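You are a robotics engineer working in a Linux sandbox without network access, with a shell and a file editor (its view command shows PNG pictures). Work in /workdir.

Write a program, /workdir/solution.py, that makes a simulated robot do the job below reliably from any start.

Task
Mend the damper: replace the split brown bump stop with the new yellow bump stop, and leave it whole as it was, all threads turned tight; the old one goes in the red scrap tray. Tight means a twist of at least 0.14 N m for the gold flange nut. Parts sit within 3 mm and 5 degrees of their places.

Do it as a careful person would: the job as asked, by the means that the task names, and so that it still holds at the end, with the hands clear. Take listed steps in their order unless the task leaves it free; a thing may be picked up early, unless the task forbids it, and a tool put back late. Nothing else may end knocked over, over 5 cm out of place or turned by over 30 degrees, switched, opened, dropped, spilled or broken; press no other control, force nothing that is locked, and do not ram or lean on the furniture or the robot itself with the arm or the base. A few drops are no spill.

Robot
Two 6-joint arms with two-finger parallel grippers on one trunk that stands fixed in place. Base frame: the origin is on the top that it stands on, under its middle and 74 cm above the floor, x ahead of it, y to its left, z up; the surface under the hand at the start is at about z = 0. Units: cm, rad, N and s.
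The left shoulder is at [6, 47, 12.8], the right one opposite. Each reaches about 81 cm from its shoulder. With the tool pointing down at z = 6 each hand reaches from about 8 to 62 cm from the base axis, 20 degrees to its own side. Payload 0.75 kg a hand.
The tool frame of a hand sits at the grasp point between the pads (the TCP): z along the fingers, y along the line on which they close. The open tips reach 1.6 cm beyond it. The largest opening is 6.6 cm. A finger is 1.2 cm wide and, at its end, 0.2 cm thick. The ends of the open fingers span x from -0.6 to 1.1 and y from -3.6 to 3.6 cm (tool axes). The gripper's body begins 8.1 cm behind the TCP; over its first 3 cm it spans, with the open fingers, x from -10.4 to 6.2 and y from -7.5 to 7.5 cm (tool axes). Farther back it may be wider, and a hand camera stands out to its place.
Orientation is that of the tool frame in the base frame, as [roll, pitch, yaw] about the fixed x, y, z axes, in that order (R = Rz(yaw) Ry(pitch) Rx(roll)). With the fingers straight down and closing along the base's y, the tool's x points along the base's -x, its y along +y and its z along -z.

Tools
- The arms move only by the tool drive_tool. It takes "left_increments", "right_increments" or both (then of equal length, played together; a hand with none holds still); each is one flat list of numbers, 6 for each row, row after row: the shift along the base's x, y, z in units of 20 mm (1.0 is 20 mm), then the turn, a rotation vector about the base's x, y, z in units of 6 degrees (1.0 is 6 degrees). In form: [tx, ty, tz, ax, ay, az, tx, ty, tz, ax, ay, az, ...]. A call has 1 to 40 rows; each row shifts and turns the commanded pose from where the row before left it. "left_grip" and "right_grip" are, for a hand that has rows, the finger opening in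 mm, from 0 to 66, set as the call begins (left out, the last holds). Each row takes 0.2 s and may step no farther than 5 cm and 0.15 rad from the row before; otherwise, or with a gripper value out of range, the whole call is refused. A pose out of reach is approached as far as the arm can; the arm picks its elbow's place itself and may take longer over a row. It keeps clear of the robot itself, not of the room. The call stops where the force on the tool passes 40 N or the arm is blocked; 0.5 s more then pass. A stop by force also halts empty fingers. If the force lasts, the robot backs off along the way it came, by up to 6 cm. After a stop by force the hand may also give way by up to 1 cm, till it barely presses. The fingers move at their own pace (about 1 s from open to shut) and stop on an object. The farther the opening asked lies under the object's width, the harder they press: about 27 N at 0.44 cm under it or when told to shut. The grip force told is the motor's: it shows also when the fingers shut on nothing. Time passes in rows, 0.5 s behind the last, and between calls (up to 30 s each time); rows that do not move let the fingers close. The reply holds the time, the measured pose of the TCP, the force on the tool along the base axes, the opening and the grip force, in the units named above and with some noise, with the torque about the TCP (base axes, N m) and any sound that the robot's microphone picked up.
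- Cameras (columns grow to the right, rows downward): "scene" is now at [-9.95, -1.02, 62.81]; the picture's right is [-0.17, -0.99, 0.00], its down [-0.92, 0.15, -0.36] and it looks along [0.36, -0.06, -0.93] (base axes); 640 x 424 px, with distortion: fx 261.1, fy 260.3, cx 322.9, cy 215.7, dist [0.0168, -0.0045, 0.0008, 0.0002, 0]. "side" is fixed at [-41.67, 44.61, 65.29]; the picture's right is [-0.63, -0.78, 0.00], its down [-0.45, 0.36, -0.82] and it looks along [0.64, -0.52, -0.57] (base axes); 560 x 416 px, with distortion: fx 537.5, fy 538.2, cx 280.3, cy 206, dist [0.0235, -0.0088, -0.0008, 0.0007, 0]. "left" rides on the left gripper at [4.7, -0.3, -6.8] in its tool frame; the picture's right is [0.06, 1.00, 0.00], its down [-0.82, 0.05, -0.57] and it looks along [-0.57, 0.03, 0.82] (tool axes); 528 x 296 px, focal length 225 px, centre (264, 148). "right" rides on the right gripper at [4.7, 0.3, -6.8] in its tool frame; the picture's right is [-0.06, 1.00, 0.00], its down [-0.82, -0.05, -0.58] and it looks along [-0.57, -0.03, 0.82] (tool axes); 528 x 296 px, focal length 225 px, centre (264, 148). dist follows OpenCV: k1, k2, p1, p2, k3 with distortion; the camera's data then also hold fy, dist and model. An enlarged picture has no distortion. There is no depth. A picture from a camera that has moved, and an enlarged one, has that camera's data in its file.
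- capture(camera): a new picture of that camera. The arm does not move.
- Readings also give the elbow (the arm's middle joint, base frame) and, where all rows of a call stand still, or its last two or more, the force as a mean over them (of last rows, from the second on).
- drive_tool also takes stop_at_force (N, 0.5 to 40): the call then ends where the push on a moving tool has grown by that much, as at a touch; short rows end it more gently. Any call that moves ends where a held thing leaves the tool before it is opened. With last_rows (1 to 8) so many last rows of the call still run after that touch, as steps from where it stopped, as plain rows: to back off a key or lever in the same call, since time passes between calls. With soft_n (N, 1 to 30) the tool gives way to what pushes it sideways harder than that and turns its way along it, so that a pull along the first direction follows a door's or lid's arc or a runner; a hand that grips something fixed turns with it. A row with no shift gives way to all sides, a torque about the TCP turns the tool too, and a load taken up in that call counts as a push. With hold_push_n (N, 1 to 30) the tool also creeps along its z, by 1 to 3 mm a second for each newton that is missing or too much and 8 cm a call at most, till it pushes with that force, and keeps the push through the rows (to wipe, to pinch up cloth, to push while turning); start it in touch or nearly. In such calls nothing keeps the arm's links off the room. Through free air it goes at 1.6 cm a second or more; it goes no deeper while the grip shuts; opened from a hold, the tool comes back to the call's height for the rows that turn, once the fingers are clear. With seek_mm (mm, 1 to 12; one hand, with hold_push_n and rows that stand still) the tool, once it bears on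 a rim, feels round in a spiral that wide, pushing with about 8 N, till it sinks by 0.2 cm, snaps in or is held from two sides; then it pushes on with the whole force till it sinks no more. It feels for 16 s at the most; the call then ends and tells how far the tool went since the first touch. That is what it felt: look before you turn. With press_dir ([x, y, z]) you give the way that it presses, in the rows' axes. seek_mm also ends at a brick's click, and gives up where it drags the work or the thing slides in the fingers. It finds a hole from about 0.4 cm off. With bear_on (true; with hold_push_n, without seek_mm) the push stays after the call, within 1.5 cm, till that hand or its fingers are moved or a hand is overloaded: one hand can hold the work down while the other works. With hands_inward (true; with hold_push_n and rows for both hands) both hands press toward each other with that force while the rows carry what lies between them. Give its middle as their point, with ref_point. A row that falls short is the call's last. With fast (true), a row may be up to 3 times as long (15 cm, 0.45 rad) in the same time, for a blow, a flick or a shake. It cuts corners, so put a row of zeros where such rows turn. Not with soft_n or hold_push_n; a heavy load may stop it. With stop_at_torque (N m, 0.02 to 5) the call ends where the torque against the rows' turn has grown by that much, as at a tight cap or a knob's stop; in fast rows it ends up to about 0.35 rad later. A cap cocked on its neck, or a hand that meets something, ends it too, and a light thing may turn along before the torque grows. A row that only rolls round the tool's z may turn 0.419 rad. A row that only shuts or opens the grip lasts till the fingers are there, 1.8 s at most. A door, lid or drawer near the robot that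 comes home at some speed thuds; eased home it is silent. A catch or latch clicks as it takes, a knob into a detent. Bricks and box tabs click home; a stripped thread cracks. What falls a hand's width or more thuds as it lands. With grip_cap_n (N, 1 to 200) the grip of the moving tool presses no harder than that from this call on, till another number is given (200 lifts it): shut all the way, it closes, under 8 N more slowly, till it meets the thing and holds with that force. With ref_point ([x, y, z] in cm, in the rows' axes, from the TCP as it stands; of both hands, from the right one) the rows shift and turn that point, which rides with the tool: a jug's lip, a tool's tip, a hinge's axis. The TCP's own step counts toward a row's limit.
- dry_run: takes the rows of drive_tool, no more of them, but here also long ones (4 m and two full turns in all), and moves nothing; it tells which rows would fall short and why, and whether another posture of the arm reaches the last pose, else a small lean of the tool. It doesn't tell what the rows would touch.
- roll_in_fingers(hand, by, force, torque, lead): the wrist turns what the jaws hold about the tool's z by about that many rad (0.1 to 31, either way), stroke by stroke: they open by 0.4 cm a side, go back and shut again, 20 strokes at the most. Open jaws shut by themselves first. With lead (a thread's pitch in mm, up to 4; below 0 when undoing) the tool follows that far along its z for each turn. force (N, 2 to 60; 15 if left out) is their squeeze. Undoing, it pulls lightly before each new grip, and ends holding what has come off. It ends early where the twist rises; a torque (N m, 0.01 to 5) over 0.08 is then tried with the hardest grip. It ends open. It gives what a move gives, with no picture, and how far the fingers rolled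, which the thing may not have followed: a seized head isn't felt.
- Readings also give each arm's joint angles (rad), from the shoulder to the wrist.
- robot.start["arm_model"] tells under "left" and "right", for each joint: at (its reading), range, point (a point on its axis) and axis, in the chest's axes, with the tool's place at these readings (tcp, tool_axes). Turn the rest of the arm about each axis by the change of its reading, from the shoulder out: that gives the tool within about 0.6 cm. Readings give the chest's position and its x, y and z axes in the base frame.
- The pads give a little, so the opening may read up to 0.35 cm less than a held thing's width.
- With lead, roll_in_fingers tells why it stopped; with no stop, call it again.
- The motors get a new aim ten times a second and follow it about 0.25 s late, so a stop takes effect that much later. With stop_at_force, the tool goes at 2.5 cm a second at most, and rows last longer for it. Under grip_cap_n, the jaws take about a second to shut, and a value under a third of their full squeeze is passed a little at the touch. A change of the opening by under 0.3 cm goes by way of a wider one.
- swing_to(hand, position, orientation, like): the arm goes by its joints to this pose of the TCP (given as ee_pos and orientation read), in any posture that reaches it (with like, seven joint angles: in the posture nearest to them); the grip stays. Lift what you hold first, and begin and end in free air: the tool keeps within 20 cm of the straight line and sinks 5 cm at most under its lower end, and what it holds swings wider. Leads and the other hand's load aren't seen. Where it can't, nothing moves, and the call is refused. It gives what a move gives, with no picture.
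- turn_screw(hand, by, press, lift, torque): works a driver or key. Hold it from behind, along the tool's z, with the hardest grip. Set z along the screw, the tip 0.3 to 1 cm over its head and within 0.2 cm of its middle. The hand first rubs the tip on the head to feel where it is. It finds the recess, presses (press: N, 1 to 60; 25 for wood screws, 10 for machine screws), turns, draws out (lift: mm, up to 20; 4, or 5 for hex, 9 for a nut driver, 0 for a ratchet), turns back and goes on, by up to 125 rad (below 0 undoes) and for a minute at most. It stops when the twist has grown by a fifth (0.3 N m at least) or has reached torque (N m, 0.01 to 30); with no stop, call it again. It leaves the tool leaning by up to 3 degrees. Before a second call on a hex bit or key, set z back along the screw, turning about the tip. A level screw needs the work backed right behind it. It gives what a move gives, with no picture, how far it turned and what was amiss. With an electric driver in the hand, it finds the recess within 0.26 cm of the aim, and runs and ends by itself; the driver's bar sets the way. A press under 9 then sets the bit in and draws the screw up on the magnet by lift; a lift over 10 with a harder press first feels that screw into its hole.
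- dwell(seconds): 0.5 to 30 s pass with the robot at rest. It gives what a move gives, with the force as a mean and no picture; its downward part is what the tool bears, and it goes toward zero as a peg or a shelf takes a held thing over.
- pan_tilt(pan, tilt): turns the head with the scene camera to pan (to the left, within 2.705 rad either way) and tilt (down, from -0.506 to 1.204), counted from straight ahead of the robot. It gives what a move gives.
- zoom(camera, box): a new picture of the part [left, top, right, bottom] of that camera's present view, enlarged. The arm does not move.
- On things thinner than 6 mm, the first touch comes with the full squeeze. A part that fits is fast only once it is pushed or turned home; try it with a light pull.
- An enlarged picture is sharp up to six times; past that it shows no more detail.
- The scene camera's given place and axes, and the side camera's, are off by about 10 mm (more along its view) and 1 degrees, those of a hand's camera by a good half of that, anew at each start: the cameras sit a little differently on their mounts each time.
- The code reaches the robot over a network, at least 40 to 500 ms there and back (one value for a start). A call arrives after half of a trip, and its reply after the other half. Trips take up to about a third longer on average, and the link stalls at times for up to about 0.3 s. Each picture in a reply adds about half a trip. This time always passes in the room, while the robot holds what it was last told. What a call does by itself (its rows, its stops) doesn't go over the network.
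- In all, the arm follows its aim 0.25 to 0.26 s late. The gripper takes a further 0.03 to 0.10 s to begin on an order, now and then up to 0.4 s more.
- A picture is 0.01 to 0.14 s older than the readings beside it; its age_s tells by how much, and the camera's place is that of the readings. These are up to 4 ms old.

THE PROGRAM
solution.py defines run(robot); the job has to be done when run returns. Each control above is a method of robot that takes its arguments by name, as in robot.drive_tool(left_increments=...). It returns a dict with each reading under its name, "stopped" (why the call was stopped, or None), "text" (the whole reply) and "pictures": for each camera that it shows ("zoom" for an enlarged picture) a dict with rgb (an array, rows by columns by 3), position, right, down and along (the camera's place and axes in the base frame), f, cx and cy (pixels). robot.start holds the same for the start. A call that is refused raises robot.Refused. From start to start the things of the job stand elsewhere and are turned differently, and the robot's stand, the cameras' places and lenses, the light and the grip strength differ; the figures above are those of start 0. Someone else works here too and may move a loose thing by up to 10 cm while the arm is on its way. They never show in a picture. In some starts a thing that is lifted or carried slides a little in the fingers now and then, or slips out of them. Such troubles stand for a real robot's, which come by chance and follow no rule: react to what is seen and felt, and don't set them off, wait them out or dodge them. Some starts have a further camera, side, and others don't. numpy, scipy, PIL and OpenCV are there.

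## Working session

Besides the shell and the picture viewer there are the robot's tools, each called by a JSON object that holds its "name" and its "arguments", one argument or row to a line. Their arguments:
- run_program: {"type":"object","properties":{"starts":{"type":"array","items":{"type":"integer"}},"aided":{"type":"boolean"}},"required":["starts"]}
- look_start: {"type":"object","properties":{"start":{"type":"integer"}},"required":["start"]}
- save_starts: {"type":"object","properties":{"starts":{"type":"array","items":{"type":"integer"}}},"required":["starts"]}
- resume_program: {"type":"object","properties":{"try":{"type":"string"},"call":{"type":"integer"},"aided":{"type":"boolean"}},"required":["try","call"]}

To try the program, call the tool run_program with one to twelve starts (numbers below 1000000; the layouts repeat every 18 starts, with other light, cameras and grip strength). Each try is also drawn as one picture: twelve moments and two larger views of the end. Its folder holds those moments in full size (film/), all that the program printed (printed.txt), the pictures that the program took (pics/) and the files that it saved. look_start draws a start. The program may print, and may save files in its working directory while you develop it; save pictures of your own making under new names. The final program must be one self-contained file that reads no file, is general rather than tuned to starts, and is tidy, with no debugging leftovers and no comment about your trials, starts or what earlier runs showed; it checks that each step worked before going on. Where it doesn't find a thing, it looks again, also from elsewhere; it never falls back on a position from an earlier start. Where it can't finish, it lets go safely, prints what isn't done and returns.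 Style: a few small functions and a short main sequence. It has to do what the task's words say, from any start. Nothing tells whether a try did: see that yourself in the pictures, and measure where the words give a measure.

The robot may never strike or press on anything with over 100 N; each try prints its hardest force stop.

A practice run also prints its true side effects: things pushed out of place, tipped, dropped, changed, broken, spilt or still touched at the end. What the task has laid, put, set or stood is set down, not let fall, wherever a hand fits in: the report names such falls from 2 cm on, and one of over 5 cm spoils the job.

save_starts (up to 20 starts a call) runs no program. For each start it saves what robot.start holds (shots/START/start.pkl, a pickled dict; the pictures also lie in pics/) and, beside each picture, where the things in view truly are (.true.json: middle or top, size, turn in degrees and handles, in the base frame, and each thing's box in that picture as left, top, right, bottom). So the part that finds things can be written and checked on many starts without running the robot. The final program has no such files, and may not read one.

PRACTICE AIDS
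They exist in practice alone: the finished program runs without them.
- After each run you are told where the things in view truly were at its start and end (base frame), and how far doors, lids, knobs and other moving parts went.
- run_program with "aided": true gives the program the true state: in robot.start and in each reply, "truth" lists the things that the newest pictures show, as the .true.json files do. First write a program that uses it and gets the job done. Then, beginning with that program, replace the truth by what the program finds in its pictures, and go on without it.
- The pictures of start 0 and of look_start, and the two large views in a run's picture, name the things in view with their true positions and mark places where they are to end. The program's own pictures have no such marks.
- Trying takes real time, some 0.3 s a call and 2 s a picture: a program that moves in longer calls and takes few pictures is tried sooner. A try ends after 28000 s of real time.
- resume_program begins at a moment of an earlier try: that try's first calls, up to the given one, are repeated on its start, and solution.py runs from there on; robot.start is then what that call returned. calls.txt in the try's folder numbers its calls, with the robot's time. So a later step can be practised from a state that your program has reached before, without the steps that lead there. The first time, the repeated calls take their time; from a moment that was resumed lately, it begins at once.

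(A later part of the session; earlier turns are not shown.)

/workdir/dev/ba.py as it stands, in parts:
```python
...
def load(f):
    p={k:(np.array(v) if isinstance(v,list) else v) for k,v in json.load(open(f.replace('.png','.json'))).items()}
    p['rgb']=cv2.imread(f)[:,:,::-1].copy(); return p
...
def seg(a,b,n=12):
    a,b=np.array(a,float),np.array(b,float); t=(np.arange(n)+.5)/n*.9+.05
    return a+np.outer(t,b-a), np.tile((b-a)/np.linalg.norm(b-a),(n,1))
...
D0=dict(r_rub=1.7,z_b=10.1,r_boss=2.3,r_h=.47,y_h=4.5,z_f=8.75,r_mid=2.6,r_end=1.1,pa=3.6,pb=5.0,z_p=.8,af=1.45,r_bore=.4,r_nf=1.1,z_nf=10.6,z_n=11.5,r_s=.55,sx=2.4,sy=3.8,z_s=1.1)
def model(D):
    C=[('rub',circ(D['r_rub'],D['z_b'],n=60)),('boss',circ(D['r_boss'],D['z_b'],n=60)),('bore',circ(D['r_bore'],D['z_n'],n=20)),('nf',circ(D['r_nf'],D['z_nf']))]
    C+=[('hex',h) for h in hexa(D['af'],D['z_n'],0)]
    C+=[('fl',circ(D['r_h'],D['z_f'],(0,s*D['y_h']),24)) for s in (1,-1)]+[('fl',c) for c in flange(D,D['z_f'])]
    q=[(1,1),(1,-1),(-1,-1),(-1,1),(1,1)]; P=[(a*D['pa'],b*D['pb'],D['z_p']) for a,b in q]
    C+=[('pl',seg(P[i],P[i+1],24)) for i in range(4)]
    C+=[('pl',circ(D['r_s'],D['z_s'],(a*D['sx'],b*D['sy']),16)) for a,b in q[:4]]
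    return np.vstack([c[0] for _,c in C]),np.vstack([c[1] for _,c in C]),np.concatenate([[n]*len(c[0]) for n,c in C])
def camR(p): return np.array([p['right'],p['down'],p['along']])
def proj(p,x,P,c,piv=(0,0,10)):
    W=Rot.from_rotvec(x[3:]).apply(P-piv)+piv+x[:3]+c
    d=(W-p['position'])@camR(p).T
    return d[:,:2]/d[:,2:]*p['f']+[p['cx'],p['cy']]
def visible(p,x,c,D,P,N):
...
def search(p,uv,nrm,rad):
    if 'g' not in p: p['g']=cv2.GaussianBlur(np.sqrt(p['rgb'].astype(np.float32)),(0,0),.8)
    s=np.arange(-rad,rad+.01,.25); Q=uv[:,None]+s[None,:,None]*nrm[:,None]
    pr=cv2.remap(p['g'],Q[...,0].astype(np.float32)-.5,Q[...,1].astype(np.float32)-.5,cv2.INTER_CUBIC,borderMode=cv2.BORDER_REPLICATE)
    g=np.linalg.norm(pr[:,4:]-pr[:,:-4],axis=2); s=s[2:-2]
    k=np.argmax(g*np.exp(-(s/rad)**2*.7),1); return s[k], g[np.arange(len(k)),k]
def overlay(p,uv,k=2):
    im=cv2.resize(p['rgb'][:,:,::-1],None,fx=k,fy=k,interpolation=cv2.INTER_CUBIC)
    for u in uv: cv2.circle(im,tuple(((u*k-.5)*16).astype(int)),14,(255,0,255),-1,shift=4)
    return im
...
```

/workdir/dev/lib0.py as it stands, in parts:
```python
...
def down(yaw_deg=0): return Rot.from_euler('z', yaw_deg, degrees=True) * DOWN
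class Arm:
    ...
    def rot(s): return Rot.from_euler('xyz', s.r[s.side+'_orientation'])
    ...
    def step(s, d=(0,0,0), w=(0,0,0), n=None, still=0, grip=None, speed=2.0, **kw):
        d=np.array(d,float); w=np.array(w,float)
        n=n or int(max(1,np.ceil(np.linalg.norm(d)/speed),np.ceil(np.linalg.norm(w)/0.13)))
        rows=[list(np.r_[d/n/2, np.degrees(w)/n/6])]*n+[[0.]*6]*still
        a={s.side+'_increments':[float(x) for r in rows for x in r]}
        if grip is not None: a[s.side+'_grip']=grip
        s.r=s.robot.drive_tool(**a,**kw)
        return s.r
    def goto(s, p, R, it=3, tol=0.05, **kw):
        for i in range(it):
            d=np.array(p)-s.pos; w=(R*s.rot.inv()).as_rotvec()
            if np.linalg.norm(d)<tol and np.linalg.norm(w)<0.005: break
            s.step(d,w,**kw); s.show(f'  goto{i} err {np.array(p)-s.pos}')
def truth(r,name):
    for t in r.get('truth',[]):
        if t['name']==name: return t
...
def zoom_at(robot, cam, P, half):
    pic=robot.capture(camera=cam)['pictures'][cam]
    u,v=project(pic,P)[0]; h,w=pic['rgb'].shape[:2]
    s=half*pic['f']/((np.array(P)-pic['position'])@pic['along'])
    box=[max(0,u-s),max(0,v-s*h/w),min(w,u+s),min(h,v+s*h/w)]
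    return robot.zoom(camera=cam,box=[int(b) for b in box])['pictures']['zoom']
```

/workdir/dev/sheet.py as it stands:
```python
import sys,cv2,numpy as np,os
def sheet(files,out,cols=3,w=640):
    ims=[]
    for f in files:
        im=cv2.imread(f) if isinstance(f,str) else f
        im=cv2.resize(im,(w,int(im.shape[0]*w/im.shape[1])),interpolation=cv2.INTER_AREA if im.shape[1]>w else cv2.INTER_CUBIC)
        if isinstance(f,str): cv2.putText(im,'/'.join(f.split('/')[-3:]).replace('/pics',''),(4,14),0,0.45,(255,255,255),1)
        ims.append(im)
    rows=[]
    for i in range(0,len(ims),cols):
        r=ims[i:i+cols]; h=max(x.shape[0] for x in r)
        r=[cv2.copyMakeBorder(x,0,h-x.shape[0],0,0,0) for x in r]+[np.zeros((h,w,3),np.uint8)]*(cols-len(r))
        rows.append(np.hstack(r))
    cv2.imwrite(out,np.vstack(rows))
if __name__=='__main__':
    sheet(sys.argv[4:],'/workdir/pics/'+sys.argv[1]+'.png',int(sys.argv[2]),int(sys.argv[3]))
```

View /workdir/pics/a.png

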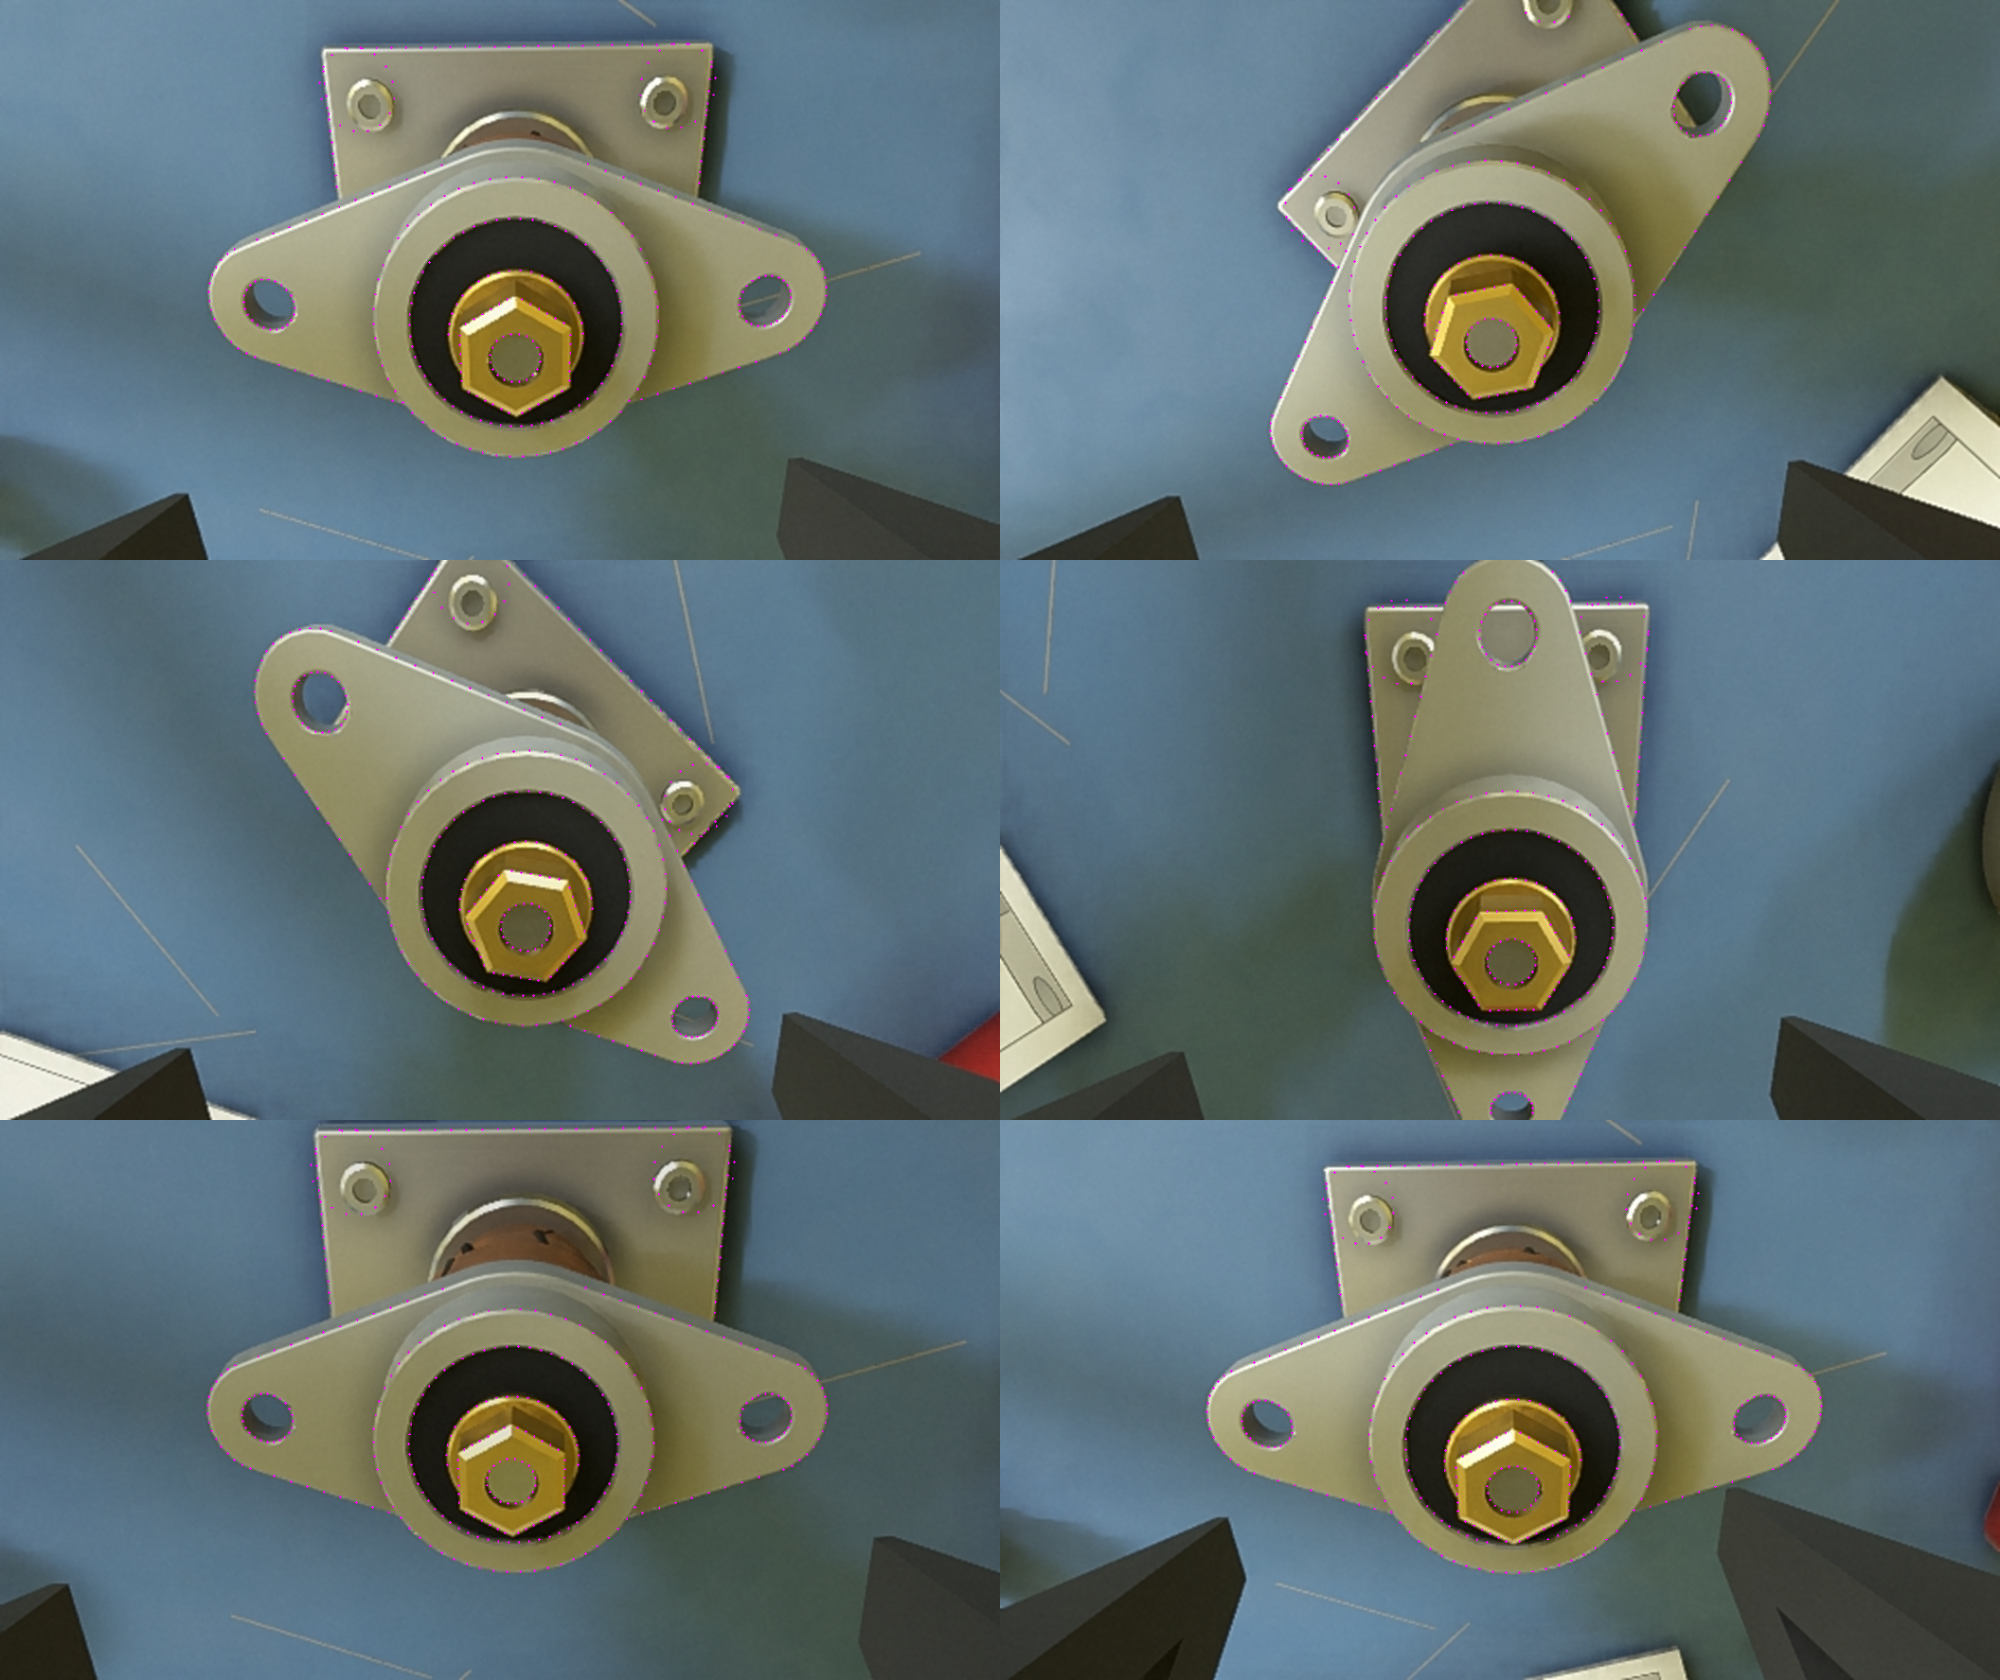

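```bash
cd /workdir; cat > dev/e4.py <<'E'
def run(robot):
    R=Arm(robot,'right'); L=Arm(robot,'left'); log=[]
    def shot(A,tag,P=None,half=9,box=None):
        pic=zoom_at(robot,A.side,P,half) if box is None else robot.zoom(camera=A.side,box=box)['pictures']['zoom']
        log.append(dict(tag=tag,side=A.side,pic=pic,pos=A.pos,rot=A.rot.as_matrix(),opening=A.r[A.side+'_opening'],q=A.r[A.side+'_joint angles']))
    nut=np.array(truth(robot.start,'gold flange nut')['centre']); c=nut*[1,1,0]
    L.goto([22,30,26],down(0),it=1)
    R.goto([20,-25,26],down(0),it=1)
    for A in (R,L):
        A.goto([16,30 if A is L else -30,20],down(0),it=1)
        for g in (66,30,0):
            A.step(grip=g,n=6); shot(A,f'fing{g}',box=[154,90,374,214])
            log.append(dict(log[-1],tag=f'full{g}',pic=robot.capture(camera=A.side)['pictures'][A.side]))
        A.step(grip=66)
    for yaw,dx,dy,dz in [(0,0,0,12),(0,0,0,7),(-50,0,0,7),(50,0,0,7),(100,0,0,7),(0,0,0,7),(0,-3,0,7),(0,0,0,7),(0,0,3,7),(0,0,0,7),(0,0,-3,7),(0,0,0,7),(0,0,0,4),(0,0,0,7)]:
        R.goto(nut+[dx,dy,dz],down(yaw),it=1,still=2)
        shot(R,f'roll{yaw}',c+[0,0,8.5],9.5)
    pickle.dump((log,c),open('log.pkl','wb'))
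E
sed -i 's/s.step(d,w,\*\*kw); s.show(f.*$/s.step(d,w,**kw)/' dev/lib0.py
cat dev/lib0.py dev/e4.py > solution.py
```

```text
(no output)
```

{"name": "run_program", "arguments": {
  "starts": [0,1,9,12,15,5],
  "aided": true
}}

```text
start 0: the program ran to its end; ended at 60 s after 66 calls; force stops 0; side effects: none; picture: runs/006_start0/film.png
truly, at the start (base frame, cm): yellow bump stop middle [25.5, -19.5, 2.8], turned -28.0 degrees; top mount middle [18.0, 0.0, 9.2], turned -90.0 degrees; gold flange nut middle [18.0, 0.0, 10.9], turned -90.0 degrees; split brown bump stop middle [18.0, 0.0, 4.6], turned -90.0 degrees; scrap top [19.5, 24.0, 0.4], turned -90.0 degrees; leaflet middle [45.5, -11.2, 13.3], turned -74.0 degrees; red scrap tray middle [19.5, 24.0, 1.8], turned -90.0 degrees
truly, at the end (base frame, cm): yellow bump stop middle [25.5, -19.5, 2.8], turned -28.0 degrees; top mount middle [18.0, 0.0, 9.2], turned -90.0 degrees; gold flange nut middle [18.0, 0.0, 10.9], turned -90.0 degrees; split brown bump stop middle [18.0, 0.0, 4.6], turned -90.0 degrees; scrap top [19.5, 24.0, 0.4], turned -90.0 degrees; red scrap tray middle [19.5, 24.0, 1.8], turned -90.0 degrees; leaflet middle [45.5, -11.2, 13.3], turned -74.0 degrees; carton of spacers middle [50.5, 52.0, 2.1], turned -83.0 degrees

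start 1: the program ran to its end; ended at 63 s after 66 calls; force stops 0; side effects: none; picture: runs/006_start1/film.png
truly, at the start (base frame, cm): yellow bump stop middle [16.5, -20.5, 2.8], turned -179.0 degrees; top mount middle [18.0, -10.0, 9.2], turned -90.0 degrees; gold flange nut middle [18.0, -10.0, 10.9], turned -90.0 degrees; split brown bump stop middle [18.0, -10.0, 4.6], turned -90.0 degrees; scrap top [19.5, 14.0, 0.4], turned -90.0 degrees; carton of spacers middle [50.5, 42.0, 2.1], turned -83.0 degrees; leaflet middle [38.6, -1.2, 13.3], turned -89.0 degrees; carton of gaiters middle [59.0, 44.0, 1.5], turned -87.0 degrees; carton of bushes middle [59.5, 33.0, 1.8], turned -92.0 degrees
truly, at the end (base frame, cm): yellow bump stop middle [16.5, -20.5, 2.8], turned -179.0 degrees; top mount middle [18.0, -10.0, 9.2], turned -90.0 degrees; gold flange nut middle [18.0, -10.0, 10.9], turned -90.0 degrees; split brown bump stop middle [18.0, -10.0, 4.6], turned -90.0 degrees; scrap top [19.5, 14.0, 0.4], turned -90.0 degrees; leaflet middle [38.6, -1.2, 13.3], turned -89.0 degrees; red scrap tray middle [19.5, 14.0, 1.8], turned -90.0 degrees; carton of spacers middle [50.5, 42.0, 2.1], turned -83.0 degrees; carton of bushes middle [59.5, 33.0, 1.8], turned -92.0 degrees

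start 9: the program ran to its end; ended at 68 s after 66 calls; force stops 0; side effects: none; picture: runs/006_start9/film.png
truly, at the start (base frame, cm): yellow bump stop middle [23.4, -17.3, 2.8], turned 62.0 degrees; top mount middle [18.0, -10.0, 9.2], turned -90.0 degrees; gold flange nut middle [18.0, -10.0, 10.9], turned -90.0 degrees; split brown bump stop middle [18.0, -10.0, 4.6], turned -90.0 degrees; scrap top [19.5, 14.0, 0.4], turned -90.0 degrees; leaflet middle [47.0, -5.9, 13.3], turned -98.0 degrees; red scrap tray middle [19.5, 14.0, 1.8], turned -90.0 degrees; carton of split pins middle [59.0, -52.0, 1.5], turned -94.0 degrees
truly, at the end (base frame, cm): yellow bump stop middle [23.4, -17.3, 2.8], turned 62.0 degrees; top mount middle [18.0, -10.0, 9.2], turned -90.0 degrees; gold flange nut middle [18.0, -10.0, 10.9], turned -90.0 degrees; split brown bump stop middle [18.0, -10.0, 4.6], turned -90.0 degrees; scrap top [19.5, 14.0, 0.4], turned -90.0 degrees; leaflet middle [47.0, -5.9, 13.3], turned -98.0 degrees; red scrap tray middle [19.5, 14.0, 1.8], turned -90.0 degrees; carton of spacers middle [50.5, 42.0, 2.1], turned -83.0 degrees; carton of bushes middle [59.5, 33.0, 1.8], turned -92.0 degrees

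start 12: the program ran to its end; ended at 75 s after 66 calls; force stops 0; side effects: none; picture: runs/006_start12/film.png
truly, at the start (base frame, cm): yellow bump stop middle [7.2, -14.2, 2.8], turned 28.0 degrees; top mount middle [23.0, -10.0, 9.2], turned -90.0 degrees; gold flange nut middle [23.0, -10.0, 10.9], turned -90.0 degrees; split brown bump stop middle [23.0, -10.0, 4.6], turned -90.0 degrees; scrap top [24.5, 14.0, 0.4], turned -90.0 degrees; red scrap tray middle [24.5, 14.0, 1.8], turned -90.0 degrees; leaflet middle [46.3, -10.7, 13.3], turned -98.0 degrees
truly, at the end (base frame, cm): yellow bump stop middle [7.2, -14.2, 2.8], turned 28.0 degrees; top mount middle [23.0, -10.0, 9.2], turned -90.0 degrees; gold flange nut middle [23.0, -10.0, 10.9], turned -90.0 degrees; split brown bump stop middle [23.0, -10.0, 4.6], turned -90.0 degrees; scrap top [24.5, 14.0, 0.4], turned -90.0 degrees; leaflet middle [46.3, -10.7, 13.3], turned -98.0 degrees; red scrap tray middle [24.5, 14.0, 1.8], turned -90.0 degrees; carton of spacers middle [55.5, 42.0, 2.1], turned -83.0 degrees

start 15: the program ran to its end; ended at 89 s after 66 calls; force stops 0; side effects: none; picture: runs/006_start15/film.png
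truly, at the start (base frame, cm): yellow bump stop middle [14.0, -19.7, 2.8], turned 118.0 degrees; top mount middle [18.0, 0.0, 9.2], turned -90.0 degrees; gold flange nut middle [18.0, 0.0, 10.9], turned -90.0 degrees; split brown bump stop middle [18.0, 0.0, 4.6], turned -90.0 degrees; scrap top [19.5, 24.0, 0.4], turned -90.0 degrees; leaflet middle [50.7, 8.4, 13.3], turned -100.0 degrees; red scrap tray middle [19.5, 24.0, 1.8], turned -90.0 degrees
truly, at the end (base frame, cm): yellow bump stop middle [14.0, -19.7, 2.8], turned 118.0 degrees; top mount middle [18.0, 0.0, 9.2], turned -90.0 degrees; gold flange nut middle [18.0, 0.0, 10.9], turned -90.0 degrees; split brown bump stop middle [18.0, 0.0, 4.6], turned -90.0 degrees; scrap top [19.5, 24.0, 0.4], turned -90.0 degrees; red scrap tray middle [19.5, 24.0, 1.8], turned -90.0 degrees; leaflet middle [50.7, 8.4, 13.3], turned -100.0 degrees; carton of spacers middle [50.5, 52.0, 2.1], turned -83.0 degrees

start 5: the program ran to its end; ended at 65 s after 66 calls; force stops 0; side effects: none; picture: runs/006_start5/film.png
truly, at the start (base frame, cm): yellow bump stop middle [23.3, 4.6, 2.8], turned -135.0 degrees; top mount middle [23.0, -5.0, 9.2], turned -90.0 degrees; gold flange nut middle [23.0, -5.0, 10.9], turned -90.0 degrees; split brown bump stop middle [23.0, -5.0, 4.6], turned -90.0 degrees; scrap top [24.5, 19.0, 0.4], turned -90.0 degrees; red scrap tray middle [24.5, 19.0, 1.8], turned -90.0 degrees; leaflet middle [54.3, 5.7, 13.3], turned -73.0 degrees
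truly, at the end (base frame, cm): yellow bump stop middle [23.3, 4.6, 2.8], turned -135.0 degrees; top mount middle [23.0, -5.0, 9.2], turned -90.0 degrees; gold flange nut middle [23.0, -5.0, 10.9], turned -90.0 degrees; split brown bump stop middle [23.0, -5.0, 4.6], turned -90.0 degrees; scrap top [24.5, 19.0, 0.4], turned -90.0 degrees; red scrap tray middle [24.5, 19.0, 1.8], turned -90.0 degrees; leaflet middle [54.3, 5.7, 13.3], turned -73.0 degrees
```

```bash
cd /workdir
python3 - <<'E'
import sys; sys.path.insert(0,'dev')
import pickle, numpy as np, cv2
from sheet import sheet
ims=[]
for s in (0,9,12):
    log,c=pickle.load(open(f'runs/006_start{s}/log.pkl','rb'))
    for e in log:
        if e['tag'].startswith('fing') and (e['side']=='right' or s==0): ims.append(e['pic']['rgb'][:,:,::-1].copy())
sheet(ims,'pics/a.png',3,620)
E
```

```text
(no output)
```

View /workdir/pics/a.png

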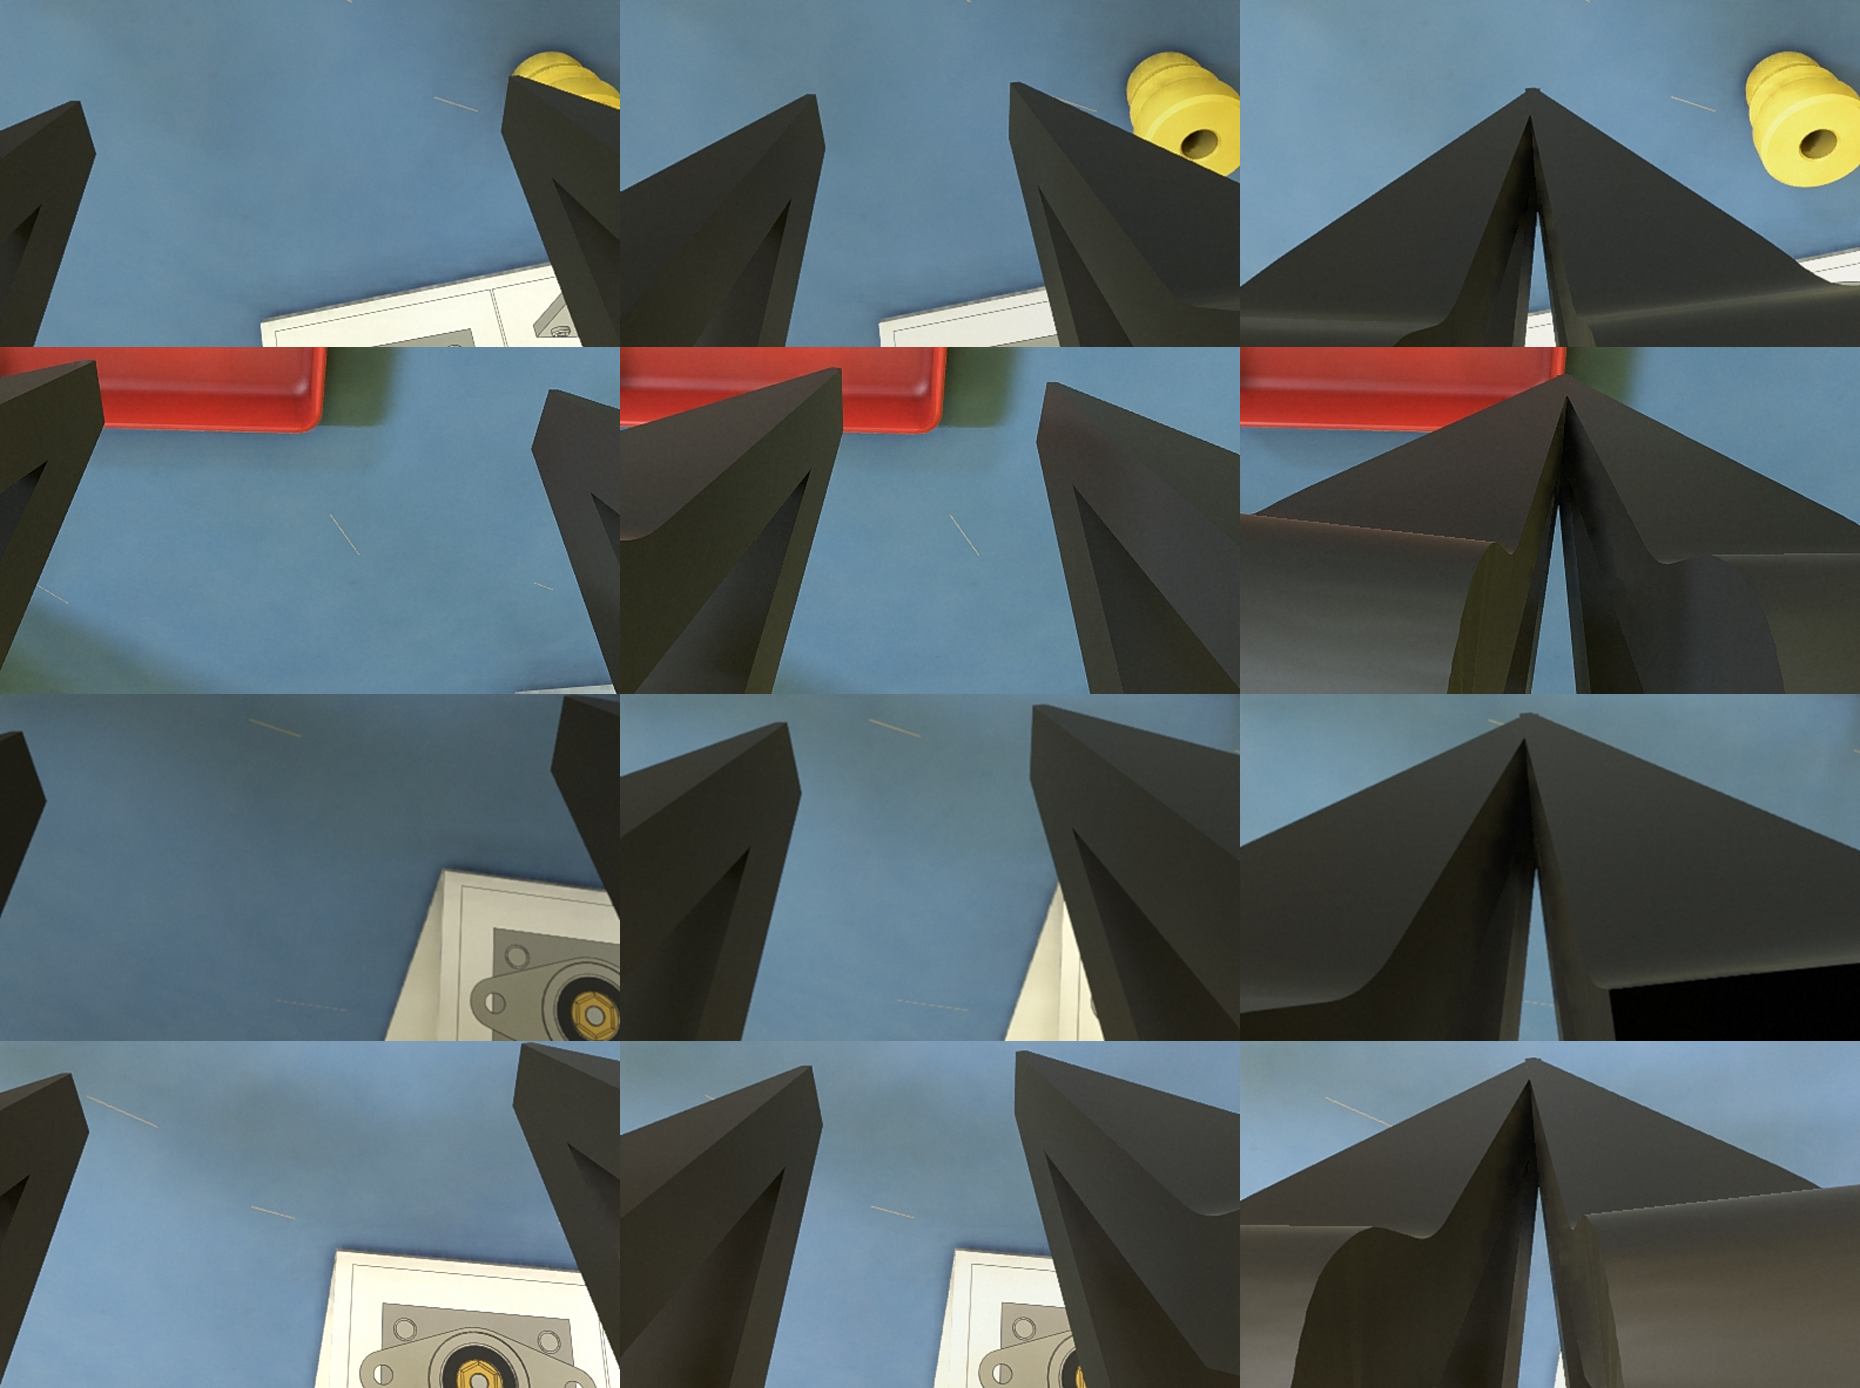

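```bash
cd /workdir; cat > dev/he.py <<'E'
"""offline: per-view damper fits + finger edges -> hand-eye model"""
import sys; sys.path.insert(0,'dev')
from ba import *
import pickle
D=dict(D0); D.update(r_rub=1.79,z_b=10.2,r_boss=2.395,r_h=.455,z_f=8.8,r_mid=2.59,r_end=1.09,pa=3.4,pb=4.6,af=1.7,r_bore=.4,r_nf=1.1,z_nf=10.62,r_s=.01,z_s=9.5,sx=0,sy=0)
def fitview(p,c,x=None):
    if x is None:
        x=np.zeros(6)
        hsv=cv2.cvtColor(p['rgb'],cv2.COLOR_RGB2HSV); m=((hsv[...,1]>120)&(hsv[...,0]>12)&(hsv[...,0]<30)&(hsv[...,2]>60)).astype(np.uint8)
        m=cv2.morphologyEx(m,cv2.MORPH_OPEN,np.ones((5,5)))
        n,l,st,ce=cv2.connectedComponentsWithStats(m); u0=proj(p,x,np.array([[0,0,11.]]),c)[0]
        k=[i for i in range(1,n) if st[i,4]>500]; u=ce[min(k,key=lambda i:np.linalg.norm(ce[i]-u0))]
        d=camR(p).T@np.r_[(u-[p['cx'],p['cy']])/p['f'],1]; x[:3]=p['position']+d*(11.05-p['position'][2])/d[2]-c-[0,0,11.05]
    P,T,N=model(D); keep=np.arange(len(P))<len(P)-64; P,T,N=P[keep],T[keep],N[keep]
    for rad in [16,16,12,12,8,8,5,4,3,3]:
        v=visible(p,x,c,D,P,N); uv=proj(p,x,P[v],c); t=proj(p,x,P[v]+.01*T[v],c)-uv; n=np.c_[-t[:,1],t[:,0]]/np.linalg.norm(t,axis=1)[:,None]
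        s,g=search(p,uv,n,rad); u=uv+s[:,None]*n; w=np.clip(g,0,.6)/.6
        r=least_squares(lambda z:np.r_[w*((proj(p,z,P[v],c)-u)*n).sum(1),z[3:]*10],x,loss='cauchy',f_scale=rad/5,max_nfev=10); x=r.x
    return x,np.mean(np.abs(s)<1)
if __name__=='__main__':
    out={}
    for s in (0,1,5,9,12,15):
        log,c=pickle.load(open(f'runs/006_start{s}/log.pkl','rb')); print('start',s)
        for e in log:
            if e['tag'].startswith('roll'):
                x,q=fitview(e['pic'],c); e['x']=x; e['q']=q; e['pic'].pop('g')
                if s in(1,9): print(e['tag'],e['pos']-c,x[:3],np.degrees(x[3:]),round(q,2))
        out[s]=(log,c)
    pickle.dump(out,open('dev/he.pkl','wb'))
E
time python3 dev/he.py
```

```text
start 0
start 1
roll0 [ 0.09 -0.25 22.53] [ 0.585  0.538 -1.112] [-0.04  -3.11   1.435] 0.93
roll0 [ 0.02  0.24 18.55] [ 0.348  0.577 -1.076] [-0.04  -3.079  1.722] 0.95
roll-50 [ 0.02  0.   17.68] [ 0.39   0.648 -1.134] [-0.494 -2.519  1.618] 0.87
roll50 [-0.16 -0.21 17.63] [ 0.27   0.461 -1.113] [ 0.577 -3.229  1.928] 0.95
roll100 [-0.08  0.06 17.88] [ 0.356  0.4   -1.155] [ 1.194 -3.024  1.861] 0.89
roll0 [ 0.22  0.04 17.95] [ 0.332  0.564 -1.124] [-0.038 -3.037  1.823] 0.94
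roll0 [-2.84  0.24 17.5 ] [ 0.296  0.748 -0.958] [ 0.214 -2.997  1.874] 0.96
roll0 [-0.23 -0.21 17.95] [ 0.314  0.584 -1.096] [ 0.014 -3.048  1.833] 0.95
roll0 [ 0.18  2.9  18.18] [ 0.385  0.597 -1.107] [-0.069 -3.044  1.66 ] 0.92
roll0 [-0.12  0.46 17.51] [ 0.284  0.601 -1.102] [-0.079 -3.031  1.793] 0.94
roll0 [ 0.03 -3.05 18.03] [ 0.278  0.544 -1.122] [-0.059 -3.052  1.938] 0.94
roll0 [-0.04 -0.39 18.11] [ 0.339  0.618 -1.093] [-0.04  -3.079  1.834] 0.94
roll0 [ 0.13  0.25 15.46] [ 0.156  0.606 -1.109] [-0.045 -3.024  2.01 ] 0.95
roll0 [-0.06 -0.17 16.72] [ 0.24   0.562 -1.128] [-0.056 -3.054  1.903] 0.94
start 5
start 9
roll0 [-0.06 -0.12 22.57] [-3.124  0.498  1.367] [ 2.483  4.294 -1.77 ] 0.86
roll0 [-0.08  0.18 18.26] [-2.731  0.327  1.358] [ 2.495  4.263 -2.478] 0.91
roll-50 [ 0.11  0.   17.9 ] [ 0.851 -3.346 -0.757] [ 5.445  1.79  -0.112] 0.44
roll50 [-0.08 -0.14 17.64] [-2.242 -0.265  1.371] [ 2.778  4.35  -2.54 ] 0.91
roll100 [-0.04  0.01 17.68] [-1.45  -0.339  1.385] [ 3.073  4.562 -2.567] 0.9
roll0 [ 0.02 -0.1  18.12] [-2.751  0.374  1.314] [ 2.463  4.336 -2.507] 0.92
roll0 [-2.8   0.3  17.42] [-2.763  0.123  1.088] [ 2.14   4.118 -2.656] 0.96
roll0 [-0.27 -0.2  17.78] [-2.687  0.322  1.385] [ 2.561  4.2   -2.553] 0.9
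roll0 [ 0.13  2.85 18.45] [-2.824  0.289  1.229] [ 2.234  4.338 -2.382] 0.93
roll0 [-0.13  0.35 17.45] [-2.683  0.328  1.353] [ 2.466  4.337 -2.601] 0.9
roll0 [ 0.   -3.01 18.07] [-2.596  0.401  1.526] [ 2.862  4.223 -2.617] 0.94
roll0 [ 0.14 -0.29 18.22] [-2.713  0.323  1.4  ] [ 2.567  4.261 -2.512] 0.9
roll0 [-0.01  0.1  15.28] [-2.443  0.244  1.341] [ 2.491  4.154 -3.012] 0.94
roll0 [-0.08 -0.03 16.95] [-2.595  0.31   1.384] [ 2.543  4.255 -2.699] 0.92
start 12
start 15
real	0m8.134s
user	0m7.398s
sys	0m0.620s
```

```bash
cd /workdir; cat > dev/he2.py <<'E'
import sys; sys.path.insert(0,'dev')
from ba import *
import pickle
def T(R,t): M=np.eye(4); M[:3,:3]=R; M[:3,3]=t; return M
def X(x): return T(Rot.from_rotvec(x[3:]).as_matrix(),x[:3])
def logT(M): return np.r_[M[:3,3],Rot.from_matrix(M[:3,:3]).as_rotvec()]
inv=np.linalg.inv
data=pickle.load(open('dev/he.pkl','rb'))
def fing(F,o):
    out=[]
    for s in (1,-1):
        y=o/2+F['gap']; a=np.array([F['xa'],s*y,1.6]); b=np.array([F['xb'],s*y,1.6]); cc=np.array([F['xa'],s*(y+F['th']),1.6])
        out+= [seg(a,b,8), seg(b,b+np.array([F['bx'],s*F['by'],-1])*3.5,20), seg(cc,cc+np.array([F['cx'],s*F['cy'],-1])*2.5,20)]
    return np.vstack([k[0] for k in out]),np.vstack([k[1] for k in out])
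F0=dict(gap=0,xa=.3,xb=-.3,th=.15,bx=-.15,by=0,cx=.3,cy=.35)
def pj(p,M,P):
    d=(P@M[:3,:3].T+M[:3,3]-p['position'])@camR(p).T
    return d[:,:2]/d[:,2:]*p['f']+[p['cx'],p['cy']]
if __name__=='__main__':
  Es={}
  for s,(log,c) in data.items():
    V=[e for e in log if e['tag'].startswith('roll')][1:6]; V=[e for e in V if e['q']>.7]
    def res(z):
        E=X(z[:6]); r=[]
        for e in V:
            Tt=T(e['rot'],e['pos']); Td=T(Rot.from_rotvec(e['x'][3:]).as_matrix(),c+[0,0,10]+e['x'][:3])
            obs=inv(E)@inv(Tt)@Td   # damper in true tool frame
            Ttrue=T(Rot.from_rotvec(z[9:12]).as_matrix()@e['rot'],e['pos']+z[6:9])
            d=logT(inv(T(np.eye(3),c+[0,0,10]))@Ttrue@obs); r+=list(d[:3]/.02)+list(np.degrees(d[3:])/.1)
        return np.r_[r,z[2]/.5,np.degrees(z[5])/.6]
    r=least_squares(res,np.zeros(12)); z=r.x
    print(s,len(V),'E',z[:3],np.degrees(z[3:6]),'a',z[6:9],'dR',np.degrees(z[9:]),'rms',np.sqrt(np.mean(r.fun**2)).round(2)); Es[s]=z[:6]
  pickle.dump(Es,open('dev/Es.pkl','wb'))
  from sheet import sheet
  ims=[]
  for s in data:
    for e in data[s][0]:
        if e['tag']=='fing30' and e['side']=='right':
            ims.append(overlay(e['pic'],pj(e['pic'],T(e['rot'],e['pos'])@X(Es[s]),fing(F0,e['opening'])[0])))
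  sheet(ims,'pics/a.png',3,620)
E
time python3 dev/he2.py
```

```text
0 5 E [-0.705 -0.242 -0.224] [ 0.401 -0.454  0.207] a [ 0.342 -0.37   0.524] dR [-1.087 -0.543  2.4  ] rms 0.56
1 5 E [0.203 0.15  0.239] [ 0.53  -0.625 -0.015] a [-0.05  -0.434  0.898] dR [-0.454  2.486 -1.768] rms 0.89
5 5 E [ 0.448 -0.114 -0.242] [ 0.252 -0.127  0.135] a [ 0.138 -0.078 -0.357] dR [-0.994 -1.083  2.713] rms 0.68
9 4 E [ 0.941 -0.16  -0.531] [ 0.179 -0.379 -0.102] a [ 1.252 -0.128 -0.695] dR [-2.642 -4.684  2.634] rms 0.73
12 5 E [ 0.338 -0.176 -0.179] [-0.117  0.39   0.097] a [ 0.203 -0.332  0.345] dR [-1.672  0.368  0.996] rms 0.7
15 5 E [ 0.307  0.238 -0.013] [-0.19   0.006  0.236] a [ 0.693 -0.574 -0.024] dR [-1.741 -0.735  1.493] rms 0.63
real	0m0.787s
user	0m0.863s
sys	0m0.107s
```

View /workdir/pics/a.png

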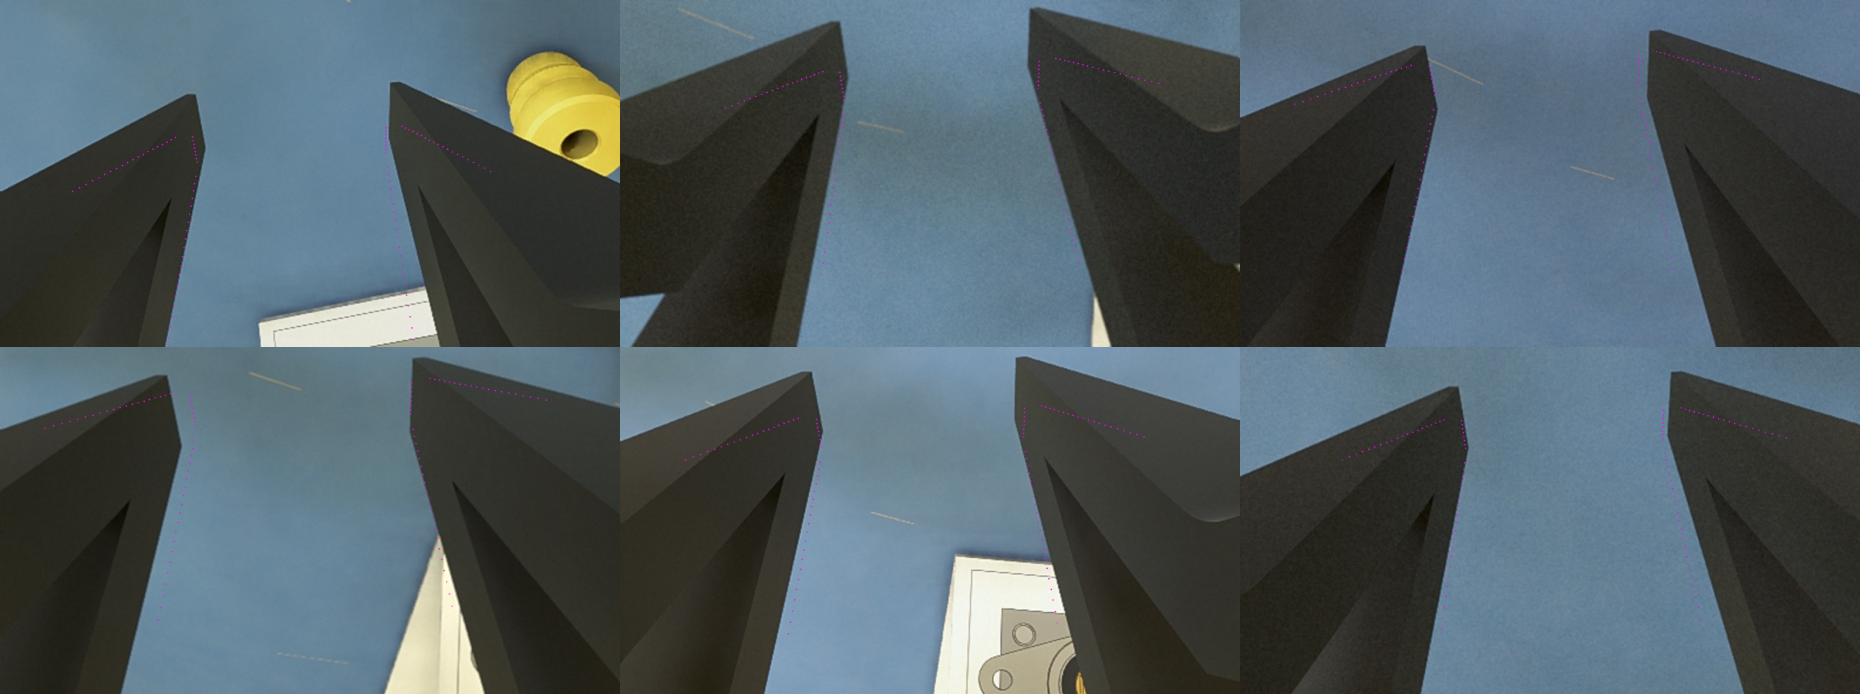

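```bash
cd /workdir; cat > dev/he3.py <<'E'
import sys; sys.path.insert(0,'dev')
from he2 import *
from sheet import sheet
Es=pickle.load(open('dev/Es.pkl','rb'))
F0=dict(gap=0,xa=.65,xb=-.5,th=.15,bx=-.1,by=0,cx=.3,cy=.45); F=dict(F0)
S=list(data); Z=np.zeros((len(S),6))
V=[(i,e) for i,s in enumerate(S) for e in data[s][0] if e['side']=='right' and e['tag'] in('fing66','fing30')]
def pose(i,e,Z): return T(e['rot'],e['pos'])@X(Es[S[i]])@X(Z[i])
# coarse z search
for i in range(len(S)):
    best=[]
    for dz in np.arange(-1,1,.05):
        Z[i,2]=dz; sc=0
        for j,e in V:
            if j!=i: continue
            P,Tn=fing(F,e['opening']); M=pose(i,e,Z); uv=pj(e['pic'],M,P); t=pj(e['pic'],M,P+.01*Tn)-uv; n=np.c_[-t[:,1],t[:,0]]/np.linalg.norm(t,axis=1)[:,None]
            s,g=search(e['pic'],uv,n,12); sc+=np.sum(np.clip(g,0,1.5)*(1-np.abs(s)/14))
        best.append((sc,dz))
    Z[i,2]=max(best)[1]
for it,rad in enumerate([20,20,14,14,10,8,5,4,3,3]):
    obs=[]
    for i,e in V:
        P,Tn=fing(F,e['opening']); M=pose(i,e,Z); uv=pj(e['pic'],M,P); t=pj(e['pic'],M,P+.01*Tn)-uv; n=np.c_[-t[:,1],t[:,0]]/np.linalg.norm(t,axis=1)[:,None]
        s,g=search(e['pic'],uv,n,rad); ok=(uv>3).all(1)&(uv<[525,293]).all(1); obs.append((uv+s[:,None]*n,n,np.clip(g,0,1)*ok))
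    def res(z):
        G=dict(zip(F,z[Z.size:])); W=z[:Z.size].reshape(-1,6)
        return np.concatenate([w*((pj(e['pic'],pose(i,e,W),fing(G,e['opening'])[0])-u)*n).sum(1) for (i,e),(u,n,w) in zip(V,obs)]+[(W/[.02,.02,.5,.002,.002,.01]).ravel()*.7])
    r=least_squares(res,np.r_[Z.ravel(),list(F.values())],loss='soft_l1',f_scale=rad/6,max_nfev=12)
    Z=r.x[:Z.size].reshape(-1,6); F=dict(zip(F,r.x[Z.size:]))
print({k:round(float(v),3) for k,v in F.items()}); print(np.c_[Z[:,:3],np.degrees(Z[:,3:])], np.median(np.abs(r.fun)))
sheet([overlay(e['pic'],pj(e['pic'],pose(i,e,Z),fing(F,e['opening'])[0])) for i,e in V][:6],'pics/a.png',2,900)
E
time python3 dev/he3.py
```

```text
{'gap': -0.009, 'xa': 0.769, 'xb': -0.202, 'th': 0.225, 'bx': -0.37, 'by': 0.102, 'cx': 0.181, 'cy': 0.475}
[[ 0.007  0.09   0.325  0.007 -0.023 -0.184]
 [-0.058 -0.038  0.833 -0.502 -0.1   -0.613]
 [-0.041  0.084 -0.391  0.215  0.123 -0.116]
 [ 0.051 -0.107 -0.692 -1.152  0.092 -1.085]
 [-0.008 -0.07   0.497 -0.163 -0.028 -0.676]
 [ 0.078  0.055 -0.129 -0.034 -0.005 -0.678]] 0.22587064510225796
real	0m5.435s
user	0m8.874s
sys	0m0.137s
```

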